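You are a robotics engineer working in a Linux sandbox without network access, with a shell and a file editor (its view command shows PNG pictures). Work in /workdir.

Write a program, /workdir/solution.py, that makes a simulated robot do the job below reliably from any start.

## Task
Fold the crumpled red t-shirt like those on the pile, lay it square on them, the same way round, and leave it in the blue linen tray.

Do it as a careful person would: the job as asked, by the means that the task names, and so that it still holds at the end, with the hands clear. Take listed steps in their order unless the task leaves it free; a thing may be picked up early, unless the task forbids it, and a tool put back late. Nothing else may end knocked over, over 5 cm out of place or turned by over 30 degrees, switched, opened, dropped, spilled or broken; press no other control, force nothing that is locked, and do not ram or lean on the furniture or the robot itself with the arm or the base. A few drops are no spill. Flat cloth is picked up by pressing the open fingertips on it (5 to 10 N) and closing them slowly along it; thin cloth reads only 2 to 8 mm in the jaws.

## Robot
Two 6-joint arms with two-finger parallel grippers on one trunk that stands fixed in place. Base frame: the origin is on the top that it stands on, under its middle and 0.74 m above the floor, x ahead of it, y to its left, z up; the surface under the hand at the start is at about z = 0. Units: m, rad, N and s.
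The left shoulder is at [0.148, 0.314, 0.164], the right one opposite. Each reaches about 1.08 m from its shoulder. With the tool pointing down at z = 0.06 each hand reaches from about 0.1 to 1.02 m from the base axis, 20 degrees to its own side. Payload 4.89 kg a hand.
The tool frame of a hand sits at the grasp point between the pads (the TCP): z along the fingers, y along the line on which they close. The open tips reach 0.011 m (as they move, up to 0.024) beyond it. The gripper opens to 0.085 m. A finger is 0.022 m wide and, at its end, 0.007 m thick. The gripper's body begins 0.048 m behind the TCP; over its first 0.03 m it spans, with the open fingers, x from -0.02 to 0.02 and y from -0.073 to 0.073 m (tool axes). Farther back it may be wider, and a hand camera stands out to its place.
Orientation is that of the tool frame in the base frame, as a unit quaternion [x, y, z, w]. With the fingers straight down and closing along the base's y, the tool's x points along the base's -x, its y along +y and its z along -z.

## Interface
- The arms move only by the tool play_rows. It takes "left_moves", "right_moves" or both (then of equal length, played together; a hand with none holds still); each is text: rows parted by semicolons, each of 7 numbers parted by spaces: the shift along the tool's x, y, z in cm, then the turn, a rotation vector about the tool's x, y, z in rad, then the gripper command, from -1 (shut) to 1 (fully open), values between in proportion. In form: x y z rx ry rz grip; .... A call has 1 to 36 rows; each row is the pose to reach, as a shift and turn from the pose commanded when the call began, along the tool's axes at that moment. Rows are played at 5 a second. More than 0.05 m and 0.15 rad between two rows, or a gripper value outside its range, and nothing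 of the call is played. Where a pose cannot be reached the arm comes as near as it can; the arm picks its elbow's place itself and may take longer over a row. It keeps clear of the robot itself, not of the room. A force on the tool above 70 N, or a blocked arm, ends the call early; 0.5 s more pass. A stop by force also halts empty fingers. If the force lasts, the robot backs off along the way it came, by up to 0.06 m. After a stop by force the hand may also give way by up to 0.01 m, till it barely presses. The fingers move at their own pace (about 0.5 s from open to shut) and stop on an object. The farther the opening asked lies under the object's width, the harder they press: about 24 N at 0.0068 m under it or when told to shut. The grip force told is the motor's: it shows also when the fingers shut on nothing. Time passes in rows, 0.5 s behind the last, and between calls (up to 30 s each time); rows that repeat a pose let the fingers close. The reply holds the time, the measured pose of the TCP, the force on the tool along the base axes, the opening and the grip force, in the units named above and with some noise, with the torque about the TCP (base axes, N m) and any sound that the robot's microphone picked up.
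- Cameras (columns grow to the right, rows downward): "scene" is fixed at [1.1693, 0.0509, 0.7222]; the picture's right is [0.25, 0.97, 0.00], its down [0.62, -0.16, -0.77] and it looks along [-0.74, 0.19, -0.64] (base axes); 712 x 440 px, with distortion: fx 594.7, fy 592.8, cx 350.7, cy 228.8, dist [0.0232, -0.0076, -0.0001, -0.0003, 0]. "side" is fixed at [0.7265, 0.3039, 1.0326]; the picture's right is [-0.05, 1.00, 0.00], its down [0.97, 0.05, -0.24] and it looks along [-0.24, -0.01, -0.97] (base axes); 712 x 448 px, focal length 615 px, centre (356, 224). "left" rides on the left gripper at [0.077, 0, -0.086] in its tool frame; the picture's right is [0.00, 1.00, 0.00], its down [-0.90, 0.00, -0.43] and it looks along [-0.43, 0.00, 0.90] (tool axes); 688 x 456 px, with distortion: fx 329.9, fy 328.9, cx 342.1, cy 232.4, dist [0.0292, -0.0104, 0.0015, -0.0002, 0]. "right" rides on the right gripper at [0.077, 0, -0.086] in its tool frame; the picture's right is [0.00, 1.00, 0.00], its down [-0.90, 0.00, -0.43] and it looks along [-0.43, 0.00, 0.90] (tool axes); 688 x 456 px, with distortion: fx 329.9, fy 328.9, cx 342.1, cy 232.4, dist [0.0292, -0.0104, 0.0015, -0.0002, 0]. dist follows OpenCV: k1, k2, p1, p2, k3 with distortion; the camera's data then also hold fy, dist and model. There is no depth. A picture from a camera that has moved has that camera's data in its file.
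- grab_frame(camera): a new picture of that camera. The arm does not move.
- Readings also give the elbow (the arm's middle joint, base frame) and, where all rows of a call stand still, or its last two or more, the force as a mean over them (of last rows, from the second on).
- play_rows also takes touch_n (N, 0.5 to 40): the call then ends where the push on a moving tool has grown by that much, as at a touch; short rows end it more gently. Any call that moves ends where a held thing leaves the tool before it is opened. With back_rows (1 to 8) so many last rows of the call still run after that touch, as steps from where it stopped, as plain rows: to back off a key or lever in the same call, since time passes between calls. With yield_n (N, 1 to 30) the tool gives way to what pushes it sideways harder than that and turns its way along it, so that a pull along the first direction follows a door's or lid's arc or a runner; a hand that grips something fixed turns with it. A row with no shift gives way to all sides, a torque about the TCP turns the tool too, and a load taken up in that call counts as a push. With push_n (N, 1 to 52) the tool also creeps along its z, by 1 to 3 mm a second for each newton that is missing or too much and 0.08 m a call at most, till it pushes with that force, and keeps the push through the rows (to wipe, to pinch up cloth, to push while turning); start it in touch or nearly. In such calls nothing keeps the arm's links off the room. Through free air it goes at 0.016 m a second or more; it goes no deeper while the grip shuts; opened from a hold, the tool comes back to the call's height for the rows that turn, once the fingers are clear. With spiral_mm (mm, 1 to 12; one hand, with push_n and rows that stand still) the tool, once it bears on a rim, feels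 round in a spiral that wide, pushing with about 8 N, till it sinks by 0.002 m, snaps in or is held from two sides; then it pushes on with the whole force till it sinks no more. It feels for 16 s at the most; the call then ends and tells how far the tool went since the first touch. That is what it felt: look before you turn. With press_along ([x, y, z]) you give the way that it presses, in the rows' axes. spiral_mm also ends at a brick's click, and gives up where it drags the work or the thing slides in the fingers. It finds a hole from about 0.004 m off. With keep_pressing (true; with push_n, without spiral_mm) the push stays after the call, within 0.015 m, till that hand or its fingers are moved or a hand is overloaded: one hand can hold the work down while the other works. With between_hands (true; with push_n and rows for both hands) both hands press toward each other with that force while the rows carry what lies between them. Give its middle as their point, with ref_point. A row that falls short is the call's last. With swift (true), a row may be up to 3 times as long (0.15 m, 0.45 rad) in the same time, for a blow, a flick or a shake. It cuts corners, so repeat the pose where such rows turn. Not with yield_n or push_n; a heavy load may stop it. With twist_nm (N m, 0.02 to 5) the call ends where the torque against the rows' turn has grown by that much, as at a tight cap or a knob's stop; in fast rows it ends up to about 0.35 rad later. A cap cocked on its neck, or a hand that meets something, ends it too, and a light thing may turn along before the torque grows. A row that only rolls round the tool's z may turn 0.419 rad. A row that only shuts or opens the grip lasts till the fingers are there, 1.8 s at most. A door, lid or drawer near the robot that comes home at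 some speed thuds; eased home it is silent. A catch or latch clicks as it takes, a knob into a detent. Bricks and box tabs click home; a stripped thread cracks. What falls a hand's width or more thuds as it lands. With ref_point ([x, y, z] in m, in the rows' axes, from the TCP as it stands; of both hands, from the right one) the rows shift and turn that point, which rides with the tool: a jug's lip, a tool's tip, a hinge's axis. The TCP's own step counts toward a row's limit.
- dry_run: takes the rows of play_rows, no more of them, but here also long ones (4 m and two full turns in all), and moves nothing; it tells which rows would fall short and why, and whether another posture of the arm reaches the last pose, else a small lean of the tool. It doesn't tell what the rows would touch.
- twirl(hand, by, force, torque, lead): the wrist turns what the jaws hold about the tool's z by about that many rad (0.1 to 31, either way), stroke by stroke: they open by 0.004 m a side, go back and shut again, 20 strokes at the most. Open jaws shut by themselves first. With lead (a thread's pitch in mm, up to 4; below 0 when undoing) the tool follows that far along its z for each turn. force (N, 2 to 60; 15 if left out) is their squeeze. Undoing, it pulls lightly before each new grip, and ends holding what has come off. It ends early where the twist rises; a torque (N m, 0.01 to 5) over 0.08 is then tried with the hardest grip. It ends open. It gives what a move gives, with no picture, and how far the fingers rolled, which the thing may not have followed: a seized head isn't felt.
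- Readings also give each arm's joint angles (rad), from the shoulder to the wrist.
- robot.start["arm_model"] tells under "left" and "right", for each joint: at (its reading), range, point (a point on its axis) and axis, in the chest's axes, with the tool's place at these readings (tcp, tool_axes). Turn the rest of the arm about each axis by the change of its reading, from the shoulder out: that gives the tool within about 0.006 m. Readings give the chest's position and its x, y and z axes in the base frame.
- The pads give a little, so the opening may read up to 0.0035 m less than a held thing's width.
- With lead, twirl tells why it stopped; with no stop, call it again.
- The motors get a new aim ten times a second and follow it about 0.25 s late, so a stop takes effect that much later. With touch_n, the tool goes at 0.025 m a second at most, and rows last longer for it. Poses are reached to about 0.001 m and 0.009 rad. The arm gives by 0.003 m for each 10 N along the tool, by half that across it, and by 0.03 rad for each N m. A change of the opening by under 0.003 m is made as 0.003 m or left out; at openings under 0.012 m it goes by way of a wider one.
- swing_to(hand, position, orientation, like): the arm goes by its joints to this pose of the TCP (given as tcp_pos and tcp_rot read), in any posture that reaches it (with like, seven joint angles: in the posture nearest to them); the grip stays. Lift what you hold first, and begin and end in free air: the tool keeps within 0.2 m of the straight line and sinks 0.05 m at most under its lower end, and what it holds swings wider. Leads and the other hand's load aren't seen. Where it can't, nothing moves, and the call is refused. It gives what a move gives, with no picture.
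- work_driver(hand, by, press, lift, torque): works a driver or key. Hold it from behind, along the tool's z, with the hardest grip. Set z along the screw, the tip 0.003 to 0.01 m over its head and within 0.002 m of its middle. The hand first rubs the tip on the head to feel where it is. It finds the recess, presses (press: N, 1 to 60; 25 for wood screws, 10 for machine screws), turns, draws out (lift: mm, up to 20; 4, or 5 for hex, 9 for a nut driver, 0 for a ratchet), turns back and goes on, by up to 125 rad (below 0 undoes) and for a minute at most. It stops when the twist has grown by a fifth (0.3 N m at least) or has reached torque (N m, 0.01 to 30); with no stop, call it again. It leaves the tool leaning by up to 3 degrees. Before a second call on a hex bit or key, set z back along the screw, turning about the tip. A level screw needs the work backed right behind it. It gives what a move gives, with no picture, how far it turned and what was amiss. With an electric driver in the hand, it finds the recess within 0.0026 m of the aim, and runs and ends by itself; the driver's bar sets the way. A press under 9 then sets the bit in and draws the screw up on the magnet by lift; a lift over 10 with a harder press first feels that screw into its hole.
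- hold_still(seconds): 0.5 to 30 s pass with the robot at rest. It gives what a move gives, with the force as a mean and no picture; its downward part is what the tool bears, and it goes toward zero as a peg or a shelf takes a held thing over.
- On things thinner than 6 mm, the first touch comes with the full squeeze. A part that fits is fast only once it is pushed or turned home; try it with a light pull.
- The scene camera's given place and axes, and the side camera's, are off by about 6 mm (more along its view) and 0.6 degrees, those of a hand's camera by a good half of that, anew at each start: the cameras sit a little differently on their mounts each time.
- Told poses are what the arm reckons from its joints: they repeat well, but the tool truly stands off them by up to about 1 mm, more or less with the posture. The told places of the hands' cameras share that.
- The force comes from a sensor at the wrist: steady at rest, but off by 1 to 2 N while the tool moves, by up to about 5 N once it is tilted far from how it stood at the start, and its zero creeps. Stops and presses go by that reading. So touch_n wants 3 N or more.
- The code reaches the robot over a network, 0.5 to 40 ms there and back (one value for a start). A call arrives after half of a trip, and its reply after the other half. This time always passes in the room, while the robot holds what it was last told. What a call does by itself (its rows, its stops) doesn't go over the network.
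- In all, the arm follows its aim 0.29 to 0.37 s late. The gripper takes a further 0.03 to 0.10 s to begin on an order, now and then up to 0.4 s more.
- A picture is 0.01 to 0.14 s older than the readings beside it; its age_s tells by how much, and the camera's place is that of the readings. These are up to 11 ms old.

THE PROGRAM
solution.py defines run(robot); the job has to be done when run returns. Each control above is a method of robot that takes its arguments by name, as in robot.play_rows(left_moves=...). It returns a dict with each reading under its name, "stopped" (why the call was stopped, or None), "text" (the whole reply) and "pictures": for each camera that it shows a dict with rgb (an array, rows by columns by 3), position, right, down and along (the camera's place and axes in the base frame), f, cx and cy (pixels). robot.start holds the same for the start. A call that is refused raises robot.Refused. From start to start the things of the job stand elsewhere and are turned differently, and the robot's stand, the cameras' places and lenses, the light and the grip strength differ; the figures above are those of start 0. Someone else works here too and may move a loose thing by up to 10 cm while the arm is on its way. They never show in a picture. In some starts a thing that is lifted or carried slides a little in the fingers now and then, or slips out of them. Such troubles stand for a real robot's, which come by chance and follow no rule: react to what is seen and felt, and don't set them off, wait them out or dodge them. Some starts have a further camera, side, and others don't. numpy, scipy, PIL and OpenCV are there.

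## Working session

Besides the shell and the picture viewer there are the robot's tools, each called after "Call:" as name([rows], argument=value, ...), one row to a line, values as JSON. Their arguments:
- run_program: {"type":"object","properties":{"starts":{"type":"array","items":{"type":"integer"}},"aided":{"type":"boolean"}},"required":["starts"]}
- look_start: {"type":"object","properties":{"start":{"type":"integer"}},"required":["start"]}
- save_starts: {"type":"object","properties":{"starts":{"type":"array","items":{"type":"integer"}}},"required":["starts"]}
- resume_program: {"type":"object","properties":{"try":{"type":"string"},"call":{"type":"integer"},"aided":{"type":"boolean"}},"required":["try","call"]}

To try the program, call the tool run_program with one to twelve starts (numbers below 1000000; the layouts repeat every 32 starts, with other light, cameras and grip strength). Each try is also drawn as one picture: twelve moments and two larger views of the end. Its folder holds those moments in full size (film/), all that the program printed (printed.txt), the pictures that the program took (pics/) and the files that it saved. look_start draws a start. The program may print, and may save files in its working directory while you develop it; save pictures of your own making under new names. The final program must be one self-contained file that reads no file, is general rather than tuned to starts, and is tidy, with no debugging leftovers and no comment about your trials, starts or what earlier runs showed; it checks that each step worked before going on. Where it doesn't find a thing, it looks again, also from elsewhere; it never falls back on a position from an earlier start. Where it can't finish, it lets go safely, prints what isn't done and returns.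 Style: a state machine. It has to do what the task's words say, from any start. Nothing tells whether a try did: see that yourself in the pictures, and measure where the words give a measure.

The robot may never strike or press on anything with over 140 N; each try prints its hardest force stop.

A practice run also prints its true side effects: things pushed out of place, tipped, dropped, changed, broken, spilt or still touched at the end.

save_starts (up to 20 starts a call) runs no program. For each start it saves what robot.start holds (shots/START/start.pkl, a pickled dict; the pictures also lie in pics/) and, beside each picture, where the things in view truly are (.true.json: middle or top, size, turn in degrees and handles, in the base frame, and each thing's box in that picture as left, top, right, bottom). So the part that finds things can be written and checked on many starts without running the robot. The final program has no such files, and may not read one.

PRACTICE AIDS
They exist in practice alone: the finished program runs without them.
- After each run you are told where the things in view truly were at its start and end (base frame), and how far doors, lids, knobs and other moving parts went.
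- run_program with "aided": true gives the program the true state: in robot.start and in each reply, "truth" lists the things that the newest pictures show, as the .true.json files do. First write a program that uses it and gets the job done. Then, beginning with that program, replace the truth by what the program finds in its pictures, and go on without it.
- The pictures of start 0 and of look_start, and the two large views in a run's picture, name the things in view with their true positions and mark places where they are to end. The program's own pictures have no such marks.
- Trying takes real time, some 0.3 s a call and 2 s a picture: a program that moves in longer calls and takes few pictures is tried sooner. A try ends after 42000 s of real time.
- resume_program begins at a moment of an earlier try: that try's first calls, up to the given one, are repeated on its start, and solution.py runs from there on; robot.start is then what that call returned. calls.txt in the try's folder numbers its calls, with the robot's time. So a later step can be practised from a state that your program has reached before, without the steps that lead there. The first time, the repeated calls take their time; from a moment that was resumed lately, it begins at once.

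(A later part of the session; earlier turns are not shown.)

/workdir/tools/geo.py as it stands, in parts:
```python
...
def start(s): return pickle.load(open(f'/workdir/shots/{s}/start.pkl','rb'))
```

```bash
cd /workdir; cat sim/world.py; cat sim/go.py; cat tools/dm.py
```

```text
"""Stand-in for the robot and the room, on the quick cloth model."""
import sys, os, json, pickle, math, glob, time, numpy as np, cv2
from scipy.spatial.transform import Rotation as Rot, Slerp
import cloth as C
from cloth import X,V,W,PIN,PT,NOC,UV,tri,K,BOX,CNT,CYL,FH
ns={}; exec(open('/workdir/exp/base.py').read(),ns); arm,apart,tipf=ns['arm'],ns['apart'],ns['tip']
H=('left','right'); CAM=np.array([[0,1,0],[-0.9027,0,-0.4303],[-0.4303,0,0.9027]]).T
RED=(150,72,74)
def texture(front):
    t=np.zeros((700,760,3),np.uint8); t[:]=RED; P=lambda x,y:(int(380+x*1000),int(y*1000))
    if front:
        cv2.rectangle(t,P(-.055,.478),P(.055,.498),(215,220,205),-1); cv2.circle(t,P(0,.488),38,(215,220,205),-1); cv2.circle(t,P(0,.488),32,(215,190,75),-1)
        for x in np.arange(-.092,.09,.0125): cv2.rectangle(t,P(x,.417),P(x+.007,.433),(200,190,180),-1)
        cv2.ellipse(t,P(0,.675),(73,90),0,180,360,(125,60,62),3)
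    for s in(-1,1): cv2.line(t,P(s*.242,.412),P(s*.2,.618),(115,62,64),2)
    return t
TEX=[texture(0),texture(1)]
def boxtris(c,ax,h,n=1):
    out=[]; g=np.linspace(-1,1,n+1)
    for a in range(3):
        b,d=(a+1)%3,(a+2)%3
        for s in(-1,1):
            p=lambda i,j:c+ax[a]*h[a]*s+ax[b]*h[b]*g[i]+ax[d]*h[d]*g[j]
            for i in range(n):
                for j in range(n): out+=[[p(i,j),p(i+1,j),p(i+1,j+1)],[p(i,j),p(i+1,j+1),p(i,j+1)]]
    return np.array(out)
def axes(a): return np.array([[math.cos(a),math.sin(a),0],[-math.sin(a),math.cos(a),0],[0,0,1]])
class World:
    class Refused(Exception): pass
    def __init__(s,st,out=None,slip=0.0):
        s.rg=rg=np.random.default_rng(st); s.st=st; s.out=out; s.slip=slip; s.notes=[]; s.frames=[]; s.t=0.0; s.npic=0; s.asleep=0
        base=pickle.load(open(f'/workdir/shots/{st%32}/start.pkl','rb'))
        th=sum([json.load(open(g))['things'] for g in glob.glob(f'/workdir/shots/{st%32}/pics/*.true.json')],[])
        p=max([x for x in th if x['name']=='folded staff t-shirt'],key=lambda x:x['centre'][2]); heap=[x for x in th if x['name']=='red staff t-shirt'][0]['centre']
        s.pile=np.array(p['centre'][:2]+[0.]); s.pa=axes(math.radians(p['yaw']-90)); A=s.ta=axes(-math.pi/4 if p['yaw']<70 else 0.)
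        u,w,_=A@s.pile; far=u+rg.uniform(0.215,0.27); far=max(far,0.79) if p['yaw']>70 else far; left=w+rg.uniform(0.18,0.2)
        s.boxes=[(A[0]*(far-0.465)+A[1]*(left-0.59)+[0,0,-0.02],A,np.array([0.465,0.59,0.02]),(222,230,220),14),(s.pile+[0,0,0.0045],s.pa,np.array([0.195,0.16,0.0045]),(85,120,170),3),
                 (s.pile+s.pa[0]*0.015+[0,0,0.025],s.pa,np.array([0.171,0.143,0.018]),RED,3),(np.array([0,0,-0.84]),np.eye(3),np.array([3,3,0.1]),(130,135,128),16),
                 (A[0]*(far-0.55)+A[1]*(left+0.41)+[0,0,-0.3],A,np.array([0.6,0.35,0.4]),(100,140,130),8)]
        for k,(c,ax,h,_,_) in enumerate(s.boxes): BOX[k,0,:3]=c; BOX[k,1:3,:3]=ax[:2]; BOX[k,3,:3]=h
        CNT[3]=len(s.boxes); CYL[:3]=[[0.06,0.42,0.24,0.075],[0.06,-0.42,0.24,0.075],[0,0,0.3,0.035]]
        T=[boxtris(c,ax,h,n) for c,ax,h,_,n in s.boxes]; s.col=np.vstack([np.tile(b[3],(len(t),1)) for b,t in zip(s.boxes,T)]); s.static=np.vstack(T)
        o=np.array([[-.143,.303],[.143,.303],[.143,.64],[.073,.675],[0,.66],[-.073,.675],[-.143,.64]]); s.puv=np.array([[[0,.45],o[k],o[(k+1)%7]] for k in range(7)])
        s.ptri=s.pile+(0.489-s.puv[...,1:])*s.pa[0]+s.puv[...,:1]*s.pa[1]+[0,0,0.0435]
        s.cams={k:{a:b for a,b in v.items() if a!='rgb'}|{'shape':v['rgb'].shape[:2]} for k,v in base['pictures'].items()}
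        s.err={k:(rg.normal(0,0.002 if k in H else 0.0035,3),Rot.from_rotvec(rg.normal(0,0.0035 if k in H else 0.006,3))) for k in s.cams}
        s.gain=rg.uniform(0.7,1.1)*rg.uniform(0.94,1.06,3)
        s.p={h:np.array(base[h+'_tcp_pos'],float) for h in H}; s.R={h:Rot.from_quat(base[h+'_tcp_rot']) for h in H}
        s.gap={h:0.085 for h in H}; s.g={h:1.0 for h in H}; s.hold={h:None for h in H}; s.F={h:np.zeros(3) for h in H}; s.base=base; s.home=s.pile.copy()
        s.crumple(heap); s.start=dict(base,**s.reply(None)); s.start['pictures']={c:s.picture(c) for c in s.cams}
    def crumple(s,at):
        f=f'/workdir/sim/heaps/{s.st}.npy'; rg=s.rg; PIN[:]=-1; W[:]=1; NOC[:]=0; V[:]=0; C.XR[:]=9
        if os.path.exists(f): X[:]=np.load(f); return
        rg=np.random.default_rng(s.st+999); a=rg.uniform(0,6.28); q=(UV-[0,0.34])@axes(a)[:2,:2]; n=CNT[3]; keep=BOX[0].copy(); BOX[0,3,:2]=5; CNT[3]=1; cy=CYL.copy(); CYL[:]=9
        X[:,0]=0.5+0.03*np.sin(q[:,0]*14+a); X[:,1]=q[:,0]*0.95; X[:,2]=q[:,1]+0.5; i=np.argmin(np.linalg.norm(q-[rg.uniform(-.15,.15),rg.uniform(.1,.3)],axis=1)); PIN[i]=2; W[i]=0; PT[i]=X[i]
        d=C.PAR[2]; C.PAR[2]=5
        for k in range(120): K['step'](10)
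        for k in range(400):
            PT[i,2]-=0.004; PT[i,:2]+=0.002*np.array([math.cos(k*0.06+a),math.sin(k*0.05)]); K['step'](10)
            if PT[i,2]<0.13: break
        PIN[:]=-1; W[:]=1
        for k in range(100): K['step'](10)
        X[:,:2]+=np.array(at[:2])-(X[:,:2].min(0)+X[:,:2].max(0))/2; C.PAR[2]=d; CNT[3]=n; BOX[0]=keep; CYL[:]=cy; V[:]=0
        for k in range(60): K['step'](10)
        os.makedirs('/workdir/sim/heaps',exist_ok=True); np.save(f,X)
    def note(s,m):
        if not s.notes or s.notes[-1][1][:14]!=m[:14]: s.notes.append((round(s.t,1),m))
    def render(s,pos,M,f,cx,cy,shape,own=None):
        if getattr(s,'dirty',0): s.static=np.vstack([boxtris(c,ax,h,n) for c,ax,h,_,n in s.boxes]); s.dirty=False
        h,w=shape; parts=[X[tri,:3],s.ptri,s.static]; col=[np.tile(RED,(len(tri)+7,1)),s.col]
        ang=np.linspace(0,2*math.pi,9); ring=np.cos(ang)[:,None]*M[:,0]+np.sin(ang)[:,None]*M[:,1]
        for k in (H if own!='none' else ()):
            S=arm(k,s.p[k],s.R[k])[0][:-3]; S=S[:-9] if own==k else S
            T=np.array([[[q[:3],q[:3]+ring[j]*q[3],q[:3]+ring[j+1]*q[3]] for j in range(8)] for q in S]).reshape(-1,3,3); parts.append(T); col.append(np.tile((150,155,155),(len(T),1)))
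            A=s.R[k].as_matrix().T; tp=tipf(s.gap[k]/0.0425-1)
            for sg in(-1,1):
                for c,hh in(([0,sg*(s.gap[k]/2+0.0035),tp-0.019],[0.011,0.0035,0.019]),([0,sg*(s.gap[k]/2+0.012),tp-0.045],[0.012,0.009,0.02])):
                    parts.append(boxtris(s.p[k]+np.array(c)@A,A,hh)); col.append(np.tile((35,36,36),(12,1)))
        parts.append(boxtris(np.array([-0.03,0,0.4]),np.eye(3),[0.015,0.015,0.4],3)); col.append(np.tile((60,65,80),(108,1)))
        T=np.vstack(parts); col=np.vstack(col).astype('f4'); q=(T-pos)@M; z=np.where(q[...,2]>0.012,1/np.maximum(q[...,2],1e-6),-1); n=len(T)
        C.RT[:n,:,0]=np.clip(q[...,0]*z*f+cx,-1e5,1e5); C.RT[:n,:,1]=np.clip(q[...,1]*z*f+cy,-1e5,1e5); C.RT[:n,:,2]=z; C.ZB[:]=0; C.ID[:]=n-1; K['raster'](n,w,h)
        I=C.ID[:h,:w]; B=C.BA[:h,:w,:3]; N=np.cross(T[:,1]-T[:,0],T[:,2]-T[:,0]); N/=np.linalg.norm(N,axis=1)[:,None]+1e-12; face=(N*(pos-T[:,0])).sum(1)>0; N[~face]*=-1
        im=col[I]; m=I<len(tri)+7; uv=(np.vstack([UV[tri],s.puv])[I[m]]*B[m][...,None]).sum(1); face[len(tri):]=True
        r,c=np.clip((uv[:,1]*1000).astype(int),0,699),np.clip((uv[:,0]*1000+380).astype(int),0,759)
        im[m]=np.where(face[I[m]][:,None],TEX[1][r,c],TEX[0][r,c]); im*=(0.68+0.32*N@[0.2,0.15,0.97])[I][...,None]
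        d=1/np.maximum(C.ZB[:h,:w],0.2); im*=(1-np.clip((d-cv2.GaussianBlur(d,(0,0),3))*40,0,0.3))[...,None]
        return im
    def picture(s,c):
        k=dict(s.cams[c]); shape=k.pop('shape')
        if c in H: M=s.R[c].as_matrix()@CAM; pos=s.p[c]+s.R[c].apply([0.077,0,-0.086])
        else: M=np.array([k['right'],k['down'],k['along']]).T; pos=np.array(k['position'])
        k.update(position=pos.tolist(),right=M[:,0].tolist(),down=M[:,1].tolist(),along=M[:,2].tolist(),fy=k['f'],dist=[0.]*5)
        e,r=s.err[c]; im=s.render(pos+M@e,M@r.as_matrix(),k['f'],k['cx'],k['cy'],shape,c)
        k['rgb']=np.clip(cv2.GaussianBlur(im*s.gain,(0,0),0.7)+s.rg.normal(0,2,im.shape),0,255).astype(np.uint8); return k
    def film(s,tag=''):
        if s.out is None: return
        t=np.array([0.45,0.08,0.15]); pos=t+s.ta[0]*1.1+s.ta[1]*-0.55+[0,0,1.0]; al=(t-pos)/np.linalg.norm(t-pos); rt=np.cross(al,[0,0,1]); rt/=np.linalg.norm(rt)
        im=s.render(pos,np.stack([rt,np.cross(al,rt),al],1),400,175,135,(250,350)).clip(0,255).astype(np.uint8)
        cv2.putText(im,f'{s.t:.1f} {tag}',(3,12),0,0.42,(255,255,0),1); s.frames.append(im)
    def top(s,c=None,f=560):
        c=np.array([0.45,0.08,0]) if c is None else c
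        im=s.render(c+[0,0,1.6],np.array([[0,-1,0],[-1,0,0],[0,0,-1.]]).T,f,175,125,(250,350),'none').clip(0,255).astype(np.uint8)
        return im
    def grab_frame(s,camera):
        if camera not in s.cams: raise s.Refused('no such camera')
        s.npic+=1; return {'pictures':{camera:s.picture(camera)},'stopped':None}
    def reply(s,stop,text=''):
        o={'stopped':stop,'text':text,'clock':round(s.t,1),'pictures':{}}
        for h in H:
            o[h+'_tcp_pos']=s.p[h].round(4).tolist(); o[h+'_tcp_rot']=s.R[h].as_quat().round(4).tolist(); o[h+'_force']=(s.F[h]+s.rg.normal(0,0.4,3)).round(1).tolist(); o[h+'_finger_gap']=round(s.gap[h],4)
        return o
    def ground(s,p):
        for c,ax,h,_,_ in s.boxes[2::-1]:
            if (np.abs(ax[:2]@(p-c))<h[:2]).all(): return c[2]+h[2]
        return -0.74
    def drop(s,h):
        m=PIN==H.index(h); PIN[m]=-1; W[m]=1; s.hold[h]=None; s.free=s.t
    def shove(s):
        for h in H:
            tp=tipf(s.gap[h]/0.0425-1); t=s.p[h]+s.R[h].apply([0,0,tp])
            if t[2]<0.009 and s.gap[h]>0.07:
                q=s.pa[:2]@(t-s.pile); e=np.array([0.206,0.171])-np.abs(q)
                if (e>0).all():
                    a=e.argmin(); d=-np.sign(q[a])*e[a]*s.pa[a]
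                    if e[a]>0.012: s.note('HIT tray from above'); continue
                    on=(np.abs((X[:,:3]-s.pile)@s.pa[:2].T)<[0.2,0.165]).all(1)&(X[:,2]>0.008)
                    if on.mean()>0.7: on[:]=True
                    X[on,:3]+=d; s.pile=s.pile+d; s.ptri=s.ptri+d; s.dirty=True
                    for k in(1,2): s.boxes[k]=(s.boxes[k][0]+d,*s.boxes[k][1:]); BOX[k,0,:3]+=d
    def tick(s,ms=20):
        s.t+=ms/1000; lost=False; s.shove()
        for k,h in enumerate(H):
            want=(s.g[h]+1)*0.0425; old=s.gap[h]; s.gap[h]=float(np.clip(want,old-0.17*ms/1000,old+0.17*ms/1000)); tp=tipf(s.gap[h]/0.0425-1); M=s.R[h].as_matrix()
            if s.hold[h] is None and s.gap[h]<old-1e-5 and want<0.004 and old>0.012:
                q=(X[:,:3]-s.p[h])@M; m=np.flatnonzero((np.abs(q[:,0])<0.017)&(np.abs(q[:,1])<old/2+0.006)&(q[:,2]>-0.03)&(q[:,2]<tp+0.009)&(PIN<0))
                if len(m):
                    a=q[m].copy(); b=a.copy(); b[:,1]*=0.08; b[:,2]=np.minimum(a[:,2]+0.024-tp,0.024)-np.clip(old/2-np.abs(a[:,1]),0,1)*0.9-0.002
                    s.hold[h]=(m,a,b,old); PIN[m]=k; W[m]=0
            if s.hold[h] is not None:
                m,a,b,g0=s.hold[h]; s.gap[h]=max(s.gap[h],0.003)
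                if s.gap[h]>old+1e-5 and s.gap[h]>0.012: s.drop(h)
                elif np.linalg.norm(s.F[h])>25 and s.p[h][2]>0.1 or (s.p[h][2]>0.15 and s.rg.random()<s.slip*ms/1000): s.drop(h); lost=True; s.note(f'slip {h} {np.linalg.norm(s.F[h]):.0f} N')
                else:
                    f=min(1,(g0-s.gap[h])/(g0-0.003)); PT[m,:3]=(a+(b-a)*f)@M.T+s.p[h]; PT[m,2]=np.maximum(PT[m,2],s.ground(s.p[h])+0.002)
        P=X[PIN>=0,:3]; NOC[:]=0
        if len(P): NOC[:]=np.linalg.norm(X[:,None,:3]-P[None],axis=2).min(1)<0.012
        moving=len(P) and np.abs(PT[PIN>=0]-X[PIN>=0]).max()>2e-5
        s.asleep=0 if moving or np.sort(np.abs(V).max(1))[-8]>0.012 or getattr(s,'free',0)>s.t-0.3 else s.asleep+1
        if s.asleep<10:
            FH[:]=0; K['step'](ms); s.busy=getattr(s,'busy',0)+ms/1000
            for k,h in enumerate(H): s.F[h]+=0.3*(-FH[k,:3]*(0.16/C.N)/C.DT/(ms/1000)*-1-s.F[h])
        return lost
    def check(s,h,p,R):
        S,sl,q=arm(h,p,R)
        if sl<0 or abs(q['q6'])>3.05 or q['q3']>2.86 or q['s5']<0.17 or q['r']<0.15: s.note(f"unreach {h} {np.round(p,2)} {sl:.3f} "+' '.join(f'{a}={b:.2f}' for a,b in q.items()))
        body=S[S[:,3]>0.029][8:]
        for i,(c,ax,hh,_,_) in enumerate(s.boxes):
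            d=(np.linalg.norm(np.maximum(np.abs((body[:,:3]-c)@ax.T)-hh,0),axis=1)-body[:,3]).min()
            if d<0: s.note(f'HIT box{i} {h} {d:.3f} at {np.round(p,2)}')
        d=np.hypot(S[:,0]+0.1*S[:,2],S[:,1])-S[:,3]-0.03
        if d.min()<0: s.note(f'HIT mast {h} {d.min():.3f}')
        t=p+R.apply([0,0,0.022])
        if t[2]<s.ground(t)-0.008: s.note(f'HIT tips {h} {t[2]-s.ground(t):.3f}')
        return S
    def hold_still(s,seconds):
        for k in range(int(seconds/0.02)): s.tick()
        return s.reply(None)
    def play_rows(s,left_moves=None,right_moves=None,swift=False,touch_n=None,push_n=None,**kw):
        path={}
        if push_n:
            for h,m in zip(H,(left_moves,right_moves)):
                if m: z=s.R[h].apply([0,0,1]); t=s.p[h]+0.022*z; s.p[h]=s.p[h]+z*(s.ground(t)+0.001-t[2])/z[2]
        for h,m in zip(H,(left_moves,right_moves)):
            if not m: continue
            r=np.array([[float(x) for x in l.split()] for l in m.split(';')]); P=np.vstack([s.p[h],s.p[h]+s.R[h].apply(r[:,:3]/100)]); R=s.R[h]*Rot.from_rotvec(np.vstack([[0,0,0],r[:,3:6]])); f=3 if swift else 1
            if len(r)>36 or np.linalg.norm(np.diff(P,axis=0),axis=1).max()>0.05*f or (R[:-1].inv()*R[1:]).magnitude().max()>0.15*f or np.abs(r[:,6]).max()>1: raise s.Refused('rows')
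            path[h]=(P,R,r[:,6]); n=len(r)
        for k in range(1,n+1):
            d=apart(*[s.check(h,*((path[h][0][k],path[h][1][k]) if h in path else (s.p[h],s.R[h]))) for h in H])
            if d<0: s.note(f'HIT arms {d:.3f}')
        dur=np.full(n,0.2)
        if touch_n: dur=np.maximum(dur,np.max([np.linalg.norm(np.diff(P,axis=0),axis=1) for P,_,_ in path.values()],0)/0.025)
        ts=np.r_[0,np.cumsum(dur)]; sl={h:Slerp(ts,path[h][1]) for h in path}; end=ts[-1]; t=0; stop=None; F0={h:s.F[h].copy() for h in H}; kern=np.linspace(0.1,0.46,10)
        while t<end+0.5:
            t+=0.02; tt=np.clip(t-kern,0,end)
            for h,(P,R,g) in path.items():
                s.p[h]=np.array([np.interp(tt,ts,P[:,j]).mean() for j in range(3)]); s.R[h]=sl[h](tt.mean().clip(0,ts[-1]))
                s.g[h]=g[min(n-1,max(0,int(np.searchsorted(ts,min(max(t-0.08,0),end)))-1))]
            if s.tick() and not stop: stop='the held thing left the tool'; end=min(end,t)
            if touch_n and not stop and any(np.linalg.norm(s.F[h]-F0[h])>touch_n for h in path): stop='touch'; end=min(end,t)
            if s.out and s.t-getattr(s,'shot',-9)>getattr(s,'every',2.0): s.shot=s.t; s.film(getattr(s,'tag',''))
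        return s.reply(stop)
    def verdict(s):
        q=(X[:,:3]-s.pile)@s.pa.T; lo,hi=q.min(0),q.max(0); e=np.r_[-0.186-lo[0],hi[0]-0.186,-0.143-lo[1],hi[1]-0.143]*100
        m=np.zeros((500,500),np.uint8)
        for t in (q[tri,:2]*500+250).round().astype('i4'): cv2.fillConvexPoly(m,t,1)
        fill=m.sum()/250000/np.prod((hi-lo)[:2]); neck=q[np.argmin(np.linalg.norm(UV-[0,0.66],axis=1))]
        d=np.argmin(np.linalg.norm(UV[tri].mean(1)-[0,0.49],axis=1)); up=np.cross(q[tri[d,1]]-q[tri[d,0]],q[tri[d,2]]-q[tri[d,0]])[2]>0
        ok=np.abs(e).max()<2.5 and abs(e[0]+e[1])<2.5 and abs(e[2]+e[3])<2.5 and fill>0.87 and up and neck[0]<-0.14 and abs(neck[1])<0.03 and hi[2]<0.1
        ok=ok and np.linalg.norm(s.pile-s.home)<0.05
        return ok,f"tray {np.linalg.norm(s.pile-s.home):.3f} edges(near far right left) {e.round(1)} fill {fill:.2f} neck {neck.round(3)} up {up} top {hi[2]:.3f}"
    def save(s,name,cols=5):
        f=s.frames+[np.zeros_like(s.frames[0])]*(-len(s.frames)%cols)
        cv2.imwrite(name,np.vstack([np.hstack(f[i:i+cols]) for i in range(0,len(f),cols)])[:,:,::-1],[1,85])
import sys,shutil,os,time; from world import *
st=int(sys.argv[1]); opt=eval('dict('+','.join(sys.argv[2:])+')'); d=f'/workdir/sim/out/{st}'; shutil.rmtree(d,ignore_errors=True); os.makedirs(d)
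g={}; exec(compile(open('/workdir/devsol.py').read(),'/workdir/devsol.py','exec'),g); g['_Log'].dir=d; g['DEV'].update(opt)
w=World(st,out=1,slip=opt.get('slip',0)); w.every=opt.get('every',5); t=time.time(); g['run'](w)
w.frames.append(w.top(w.pile,800)); w.save(d+'/film.jpg',6)
print(st,f'{time.time()-t:.0f}s t={w.t:.0f}',w.verdict(),w.notes[:5]); print('  ',' '.join(l.split('STATE')[1].strip() if 'STATE' in l else '['+l.split('TROUBLE')[1].strip()+']' for l in open(d+'/log.txt') if 'STATE' in l or 'TROUBLE' in l))
import sys,glob,cv2,numpy as np
# dm.py cols width files...  montage without gamma
cols,w=int(sys.argv[1]),int(sys.argv[2]); ims=[cv2.imread(f) for f in sys.argv[3:]]; h=int(w*ims[0].shape[0]/ims[0].shape[1])
ims=[cv2.resize(i,(w,h),interpolation=cv2.INTER_AREA) for i in ims]
for i,f in zip(ims,sys.argv[3:]): cv2.putText(i,f.split('/')[-2].split('start')[-1]+' '+f.split('/')[-1][:3],(3,h-5),0,0.42,(0,255,255),1)
ims+=[ims[0]*0]*(-len(ims)%cols)
cv2.imwrite('/workdir/view/o.jpg',np.vstack([np.hstack(ims[i:i+cols]) for i in range(0,len(ims),cols)]),[1,88])
```

View /workdir/start0/pics/000_scene.png

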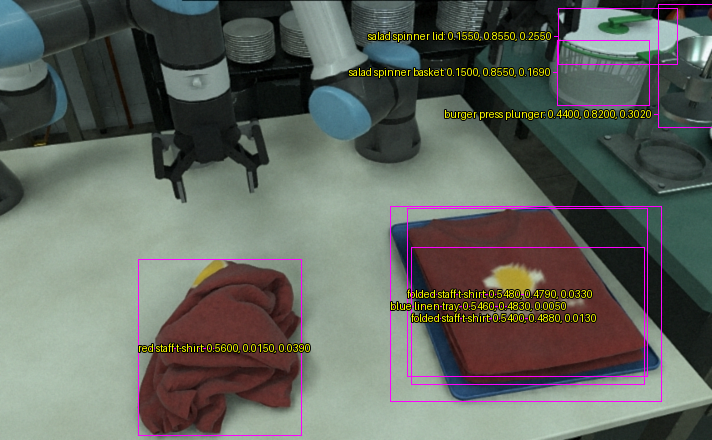

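View /workdir/start0/pics/000_side.png

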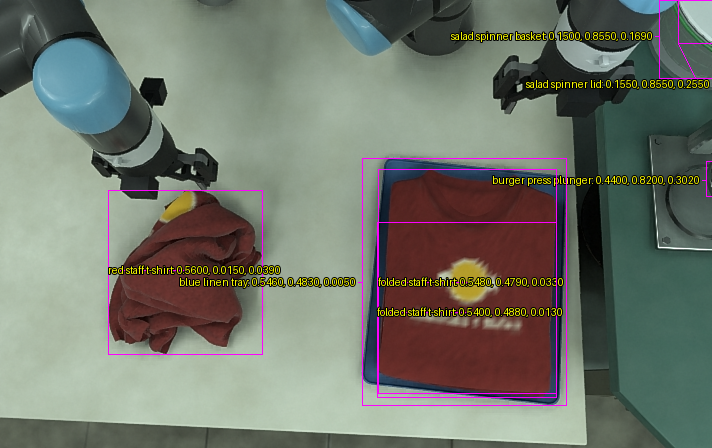

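```bash
cd /workdir; ls sim/out/4 sim/out/22; cat sim/out/4/log.txt | cut -c1-200 | head -50; python3 tools/dm.py 2 600 sim/out/4/d01*.jpg sim/out/4/d02*.jpg; cat tools/overview.py | head -30
```

```text
sim/out/22:
d01_pile.jpg
d02_table.jpg
d03_pull_out.jpg
d04_pull_out.jpg
film.jpg
log.txt
s000_survey.pkl
s005_assess.pkl
s005_make_room.pkl
s008_pull_out.pkl
s014_trail.pkl
s015_take_far_end.pkl
s017_recover.pkl
s020_assess.pkl
s020_make_room.pkl
s023_pull_out.pkl
s029_trail.pkl
s030_take_far_end.pkl

sim/out/4:
d01_pile.jpg
d02_table.jpg
d03_pull_out.jpg
d04_take_far_end.jpg
d05_take_far_end.jpg
d06_pull_out.jpg
d07_take_far_end.jpg
film.jpg
log.txt
s000_survey.pkl
s005_make_room.pkl
s016_recover.pkl
s017_assess.pkl
s017_make_room.pkl
s020_pull_out.pkl
s026_trail.pkl
s027_take_far_end.pkl
s035_trail.pkl
s036_take_far_end.pkl
s042_lay_open.pkl
s044_assess.pkl
s047_pull_out.pkl
s053_trail.pkl
s054_take_far_end.pkl
s062_trail.pkl
    0s t=  0.0 #0 STATE survey
    2s t=  1.7 #1   play  | [0.45, 0.346, 0.619] F[0.8, -0.1, 0.3] g0.085 | [0.45, -0.246, 0.619] F[0.6, -0.5, 0.2] g0.085
    2s t=  1.7 #3   tray (0.524,0.290,-39.9) seen 1.00
    3s t=  3.4 #4   play  | [0.524, 0.346, 0.519] F[-0.7, 1.1, 0.4] g0.085 | [0.406, -0.42, 0.445] F[0.2, 0.2, 0.2] g0.085
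    4s t=  3.4 #5   tray (0.524,0.291,139.9) seen 1.00
    4s t=  3.4 #5   pile (0.524,0.292,-40.1)
    4s t=  3.4 #5   table (0.188,0.167,-45.3) [0.422, 0.513]
    5s t=  3.4 #5   cloth area 0.048 hidden 0.0000 up True at [0.265, -0.042]
    5s t=  3.4 #5 STATE make_room
    5s t=  4.1 #6   play  | [0.524, 0.348, 0.519] F[0.1, -0.5, 0.1] g0.085 | [0.406, -0.42, 0.445] F[0.0, 0.1, 0.1] g0.085
    5s t=  4.1 #7   tray (0.525,0.291,-40.1) seen 1.00
    7s t=  6.8 #8   play  | [0.696, 0.147, 0.066] F[-0.2, 0.5, 0.2] g0.085 | [0.406, -0.42, 0.445] F[-0.4, -0.1, -0.4] g0.085
    9s t=  9.4 #9   play touch_n | [0.696, 0.147, 0.014] F[0.5, 0.0, 0.2] g0.085 | [0.406, -0.42, 0.445] F[0.1, 0.1, 0.2] g0.085
   13s t= 14.9 #10   play  | [0.391, 0.404, 0.171] F[0.2, -0.3, 0.8] g0.085 | [0.406, -0.42, 0.445] F[0.5, 0.1, -0.6] g0.085
   15s t= 17.2 #11   play  | [0.219, 0.606, 0.519] F[0.2, 0.7, 0.8] g0.085 | [0.406, -0.42, 0.445] F[0.3, 0.7, -0.6] g0.085
   15s t= 17.2 #12   tray (0.179,0.534,49.9) seen 0.68
   16s t= 17.9 #13   play  | [0.179, 0.59, 0.599] F[0.1, 0.2, -0.5] g0.085 | [0.406, -0.42, 0.445] F[-0.5, 0.5, -0.3] g0.085
   16s t= 17.9 #14   tray (0.225,0.539,139.6) seen 0.74
   16s t= 18.8 #15   play  | [0.225, 0.595, 0.449] F[0.3, 0.8, -0.3] g0.085 | [0.406, -0.42, 0.445] F[0.4, -0.4, 0.1] g0.085
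   17s t= 18.8 #16   tray (0.178,0.534,49.9) seen 0.68
   17s t= 18.8 #16 TROUBLE make_room the arms cannot make the move
   17s t= 18.8 #16 STATE recover
   18s t= 20.3 #17   play  | [0.225, 0.595, 0.559] F[-0.4, -0.2, -0.1] g0.0425 | [0.406, -0.42, 0.555] F[0.2, -0.4, -0.5] g0.0425
   18s t= 20.3 #17 STATE make_room
   18s t= 20.3 #17 STATE assess
   19s t= 22.0 #18   play  | [0.3, 0.184, 0.579] F[0.4, 0.7, 0.6] g0.085 | [0.3, -0.269, 0.579] F[-0.0, -0.3, -0.3] g0.085
   20s t= 22.0 #20   cloth area 0.060 hidden 0.0000 up True at [0.265, -0.065]
   20s t= 22.0 #20 STATE pull_out
   20s t= 23.1 #21   play  | [0.3, 0.121, 0.399] F[-0.3, -0.1, 0.1] g0.085 | [0.3, -0.252, 0.399] F[-0.1, -0.5, 0.5] g0.085
   21s t= 23.1 #23   cloth area 0.060 hidden 0.0000 up True at [0.264, -0.065]
   23s t= 26.0 #24   play  | [0.196, -0.129, 0.025] F[0.2, -0.3, -0.5] g0.0425 | [0.4, -0.42, 0.446] F[0.3, 0.5, -0.6] g0.085
   24s t= 27.3 #25   play push_n | [0.196, -0.129, 0.023] F[0.1, -0.5, 0.3] g0.003 | [0.4, -0.42, 0.446] F[-0.9, 0.0, 0.3] g0.085
   26s t= 28.8 #26   play  | [0.23, -0.097, 0.322] F[-0.0, 0.3, -2.0] g0.003 | [0.4, -0.42, 0.446] F[0.7, 0.0, 0.5] g0.085
   26s t= 28.8 #26 STATE trail
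   29s t= 34.7 #27   play  | [-0.296, 0.22, 0.291] F[0.6, -0.2, -1.4] g0.003 | [0.4, -0.42, 0.446] F[0.0, 0.2, -1.0] g0.085
   29s t= 34.7 #27 STATE take_far_end
   30s t= 36.4 #28   play  | [-0.296, 0.22, 0.291] F[0.0, 0.4, -0.9] g0.003 | [0.282, 0.064, 0.499] F[-0.7, 0.1, -0.4] g0.085
   30s t= 36.4 #29   cloth area 0.031 hidden 0.0017 up False at [-0.221, 0.208]
   32s t= 39.3 #30   play  | [-0.296, 0.22, 0.291] F[0.4, 0.4, -0.6] g0.003 | [-0.156, 0.117, 0.021] F[0.0, 0.7, 0.8] g0.0425
   33s t= 40.6 #31   play push_n | [-0.296, 0.22, 0.291] F[0.4, -0.6, -0.7] g0.003 | [-0.157, 0.116, 0.019] F[0.2, -0.1, -0.1] g0.003
   34s t= 44.3 #32   play  | [0.473, 0.144, 0.641] F[0.5, 0.2, -1.3] g0.003 | [0.474, -0.144, 0.641] F[0.2, -0.2, -0.0] g0.003
   35s t= 47.2 #33   play touch_n | [0.473, 0.202, 0.641] F[-0.6, -9.9, -0.2] g0.003 | [0.474, -0.202, 0.641] F[-0.6, 9.7, -0.0] g0.003 STOP touch
   36s t= 48.3 #34   play  | [0.468, 0.15, 0.718] F[-0.0, -0.3, -1.7] g0.003 | [0.468, -0.15, 0.718] F[0.1, -0.7, -1.1] g0.003
   37s t= 49.8 #35   play  | [0.468, 0.15, 0.828] F[0.5, 0.3, 0.2] g0.0425 | [0.468, -0.15, 0.718] F[-0.3, 0.6, -1.8] g0.003
   37s t= 49.8 #35 STATE trail
   40s t= 55.3 #36   play  | [0.4, 0.42, 0.446] F[0.2, -0.0, 0.6] g0.085 | [-0.233, -0.214, 0.292] F[-0.5, -0.8, -0.7] g0.003
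   40s t= 55.3 #36 STATE take_far_end
   40s t= 57.0 #37   play  | [0.312, 0.04, 0.499] F[-0.1, -0.0, -0.1] g0.085 | [-0.233, -0.214, 0.292] F[0.5, 0.3, -0.6] g0.003
   41s t= 57.0 #38   cloth area 0.096 hidden 0.0009 up False at [0.044, -0.138]
   42s t= 59.1 #39   play  | [0.344, -0.07, 0.025] F[0.7, 0.2, -0.4] g0.0425 | [-0.233, -0.214, 0.292] F[0.0, 0.2, -0.8] g0.003
import pickle, json, cv2, numpy as np, glob
for s in range(32):
    d=pickle.load(open(f'shots/{s}/start.pkl','rb'))
    th={}
    L=[]
    for f in sorted(glob.glob(f'shots/{s}/pics/*.true.json')):
        t=json.load(open(f))['things']
        if len(t)>len(L): L=t
    print('start',s,list(d['pictures']), 'scene',np.round(d['pictures']['scene']['position'],2), 'L',np.round(d['left_tcp_pos'],2),'R',np.round(d['right_tcp_pos'],2))
    for t in L:
        n=t['name']
        if 'shirt' in n or n=='blue linen tray':
            print('    ',n,t['centre'],t.get('size',''),t.get('yaw',''),t.get('lies_open',''),t.get('foot_top_z',t.get('top_z')))
    print('     other:',[(t['name'],t.get('centre')) for t in L if 'shirt' not in t['name'] and 'linen' not in t['name']])
for cam in ['scene','side']:
  for k in range(2):
    ims=[]
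    for s in range(16*k,16*k+16):
        d=pickle.load(open(f'shots/{s}/start.pkl','rb'))
        im=cv2.resize(d['pictures'][cam]['rgb'][:,:,::-1],(480,300),interpolation=cv2.INTER_AREA) if cam in d['pictures'] else np.zeros((300,480,3),np.uint8)
        cv2.putText(im,str(s),(5,25),0,0.8,(0,255,255),2)
        ims.append(im)
    cv2.imwrite(f'view/ov_{cam}{k}.jpg',np.vstack([np.hstack(ims[i*4:i*4+4]) for i in range(4)]))
```

View /workdir/view/o.jpg

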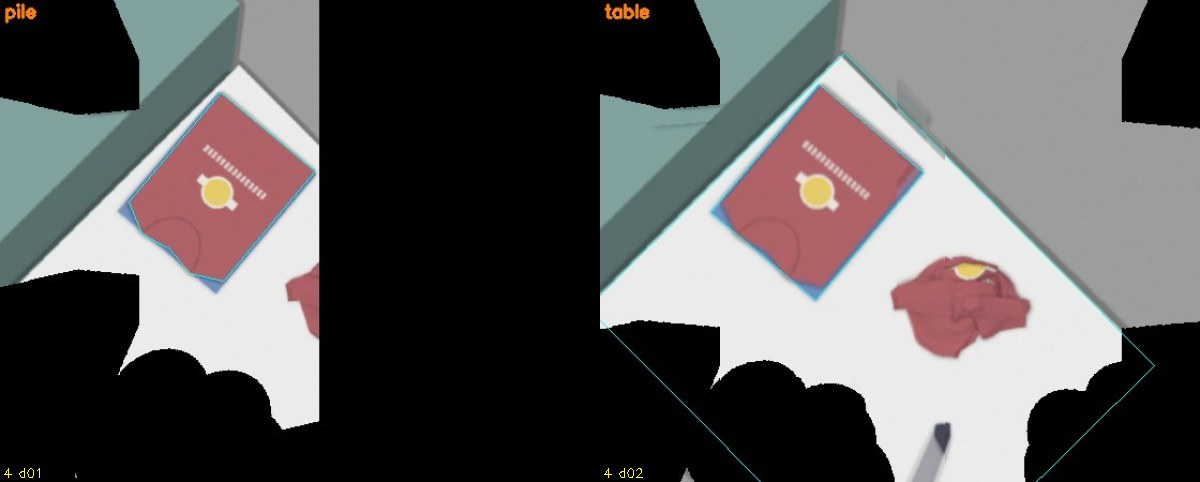

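```bash
cd /workdir; ls shots/4/pics; python3 - <<'E'
import pickle,cv2,numpy as np,json,glob
ims=[]
for s in (4,9,23,28,29):
    d=pickle.load(open(f'shots/{s}/start.pkl','rb'))
    row=[]
    for cam in ('scene','side'):
        im=cv2.resize(d['pictures'][cam]['rgb'][:,:,::-1],(560,350),interpolation=cv2.INTER_AREA) if cam in d['pictures'] else np.zeros((350,560,3),np.uint8)
        cv2.putText(im,str(s),(5,25),0,0.8,(0,255,255),2); 
        if cam in d['pictures']: ims.append(im)
    th=sum([json.load(open(g))['things'] for g in glob.glob(f'shots/{s}/pics/*.true.json')],[])
    print(s,{t['name']:(t['centre'],t.get('yaw')) for t in th if 'linen' in t['name'] or 'red' in t['name']})
ims+=[ims[0]*0]*(-len(ims)%3)
cv2.imwrite('view/o.jpg',np.vstack([np.hstack(ims[i:i+3]) for i in range(0,len(ims),3)]))
E
```

```text
000_left.json
000_left.png
000_left.true.json
000_right.json
000_right.png
000_right.true.json
000_scene.json
000_scene.png
000_scene.true.json
000_side.json
000_side.png
000_side.true.jsonTraceback (most recent call last):
  File "<stdin>", line 11, in <module>
KeyError: 'centre'
```

View /workdir/view/o.jpg

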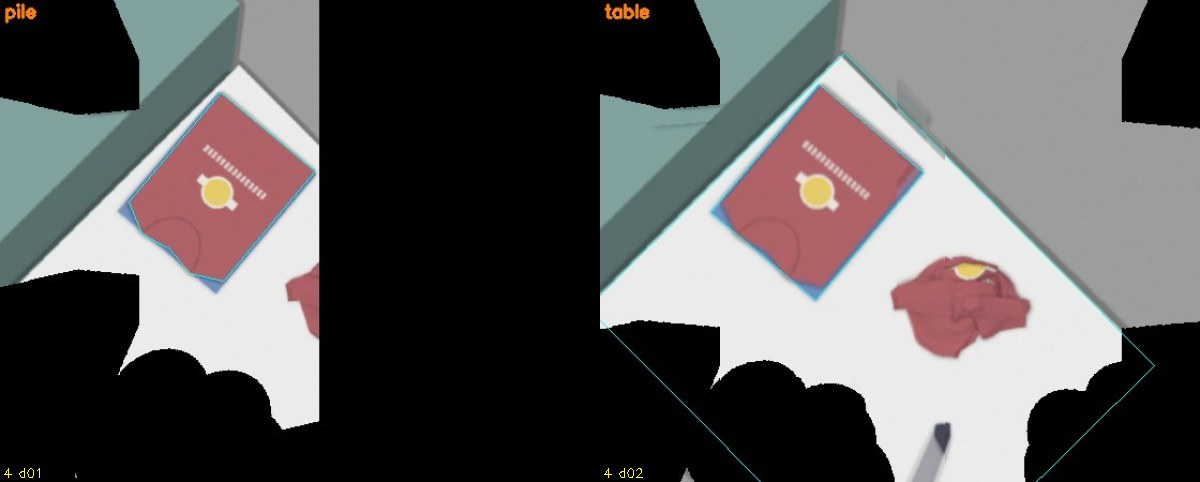

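```bash
cd /workdir; python3 - <<'E'
import pickle,cv2,numpy as np,json,glob
ims=[]
for s in (4,9,23,28,29):
    d=pickle.load(open(f'shots/{s}/start.pkl','rb'))
    row=[]
    for cam in ('scene','side'):
        im=cv2.resize(d['pictures'][cam]['rgb'][:,:,::-1],(560,350),interpolation=cv2.INTER_AREA) if cam in d['pictures'] else np.zeros((350,560,3),np.uint8)
        cv2.putText(im,str(s),(5,25),0,0.8,(0,255,255),2); 
        if cam in d['pictures']: ims.append(im)
    th=sum([json.load(open(g))['things'] for g in glob.glob(f'shots/{s}/pics/*.true.json')],[])
    print(s,{t['name']:(t.get('centre'),t.get('yaw')) for t in th if 'linen tray' in t['name'] or 'red s' in t['name']})
ims+=[ims[0]*0]*(-len(ims)%3)
cv2.imwrite('view/o.jpg',np.vstack([np.hstack(ims[i:i+3]) for i in range(0,len(ims),3)]))
E
```

```text
4 {'blue linen tray inside': (None, 49.0), 'red staff t-shirt': ([0.259, -0.034, 0.039], None), 'blue linen tray': ([0.529, 0.297, 0.005], 49.0)}
9 {'blue linen tray inside': (None, 46.0), 'red staff t-shirt': ([0.268, 0.051, 0.039], None), 'blue linen tray': ([0.569, 0.344, 0.005], 46.0)}
23 {'blue linen tray inside': (None, 45.0), 'red staff t-shirt': ([0.235, -0.057, 0.039], None), 'blue linen tray': ([0.534, 0.303, 0.005], 45.0)}
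28 {'blue linen tray inside': (None, 48.0), 'red staff t-shirt': ([0.266, -0.008, 0.039], None), 'blue linen tray': ([0.563, 0.338, 0.005], 48.0)}
29 {'blue linen tray inside': (None, 41.0), 'red staff t-shirt': ([0.27, -0.107, 0.039], None), 'blue linen tray': ([0.53, 0.294, 0.005], 41.0)}
```

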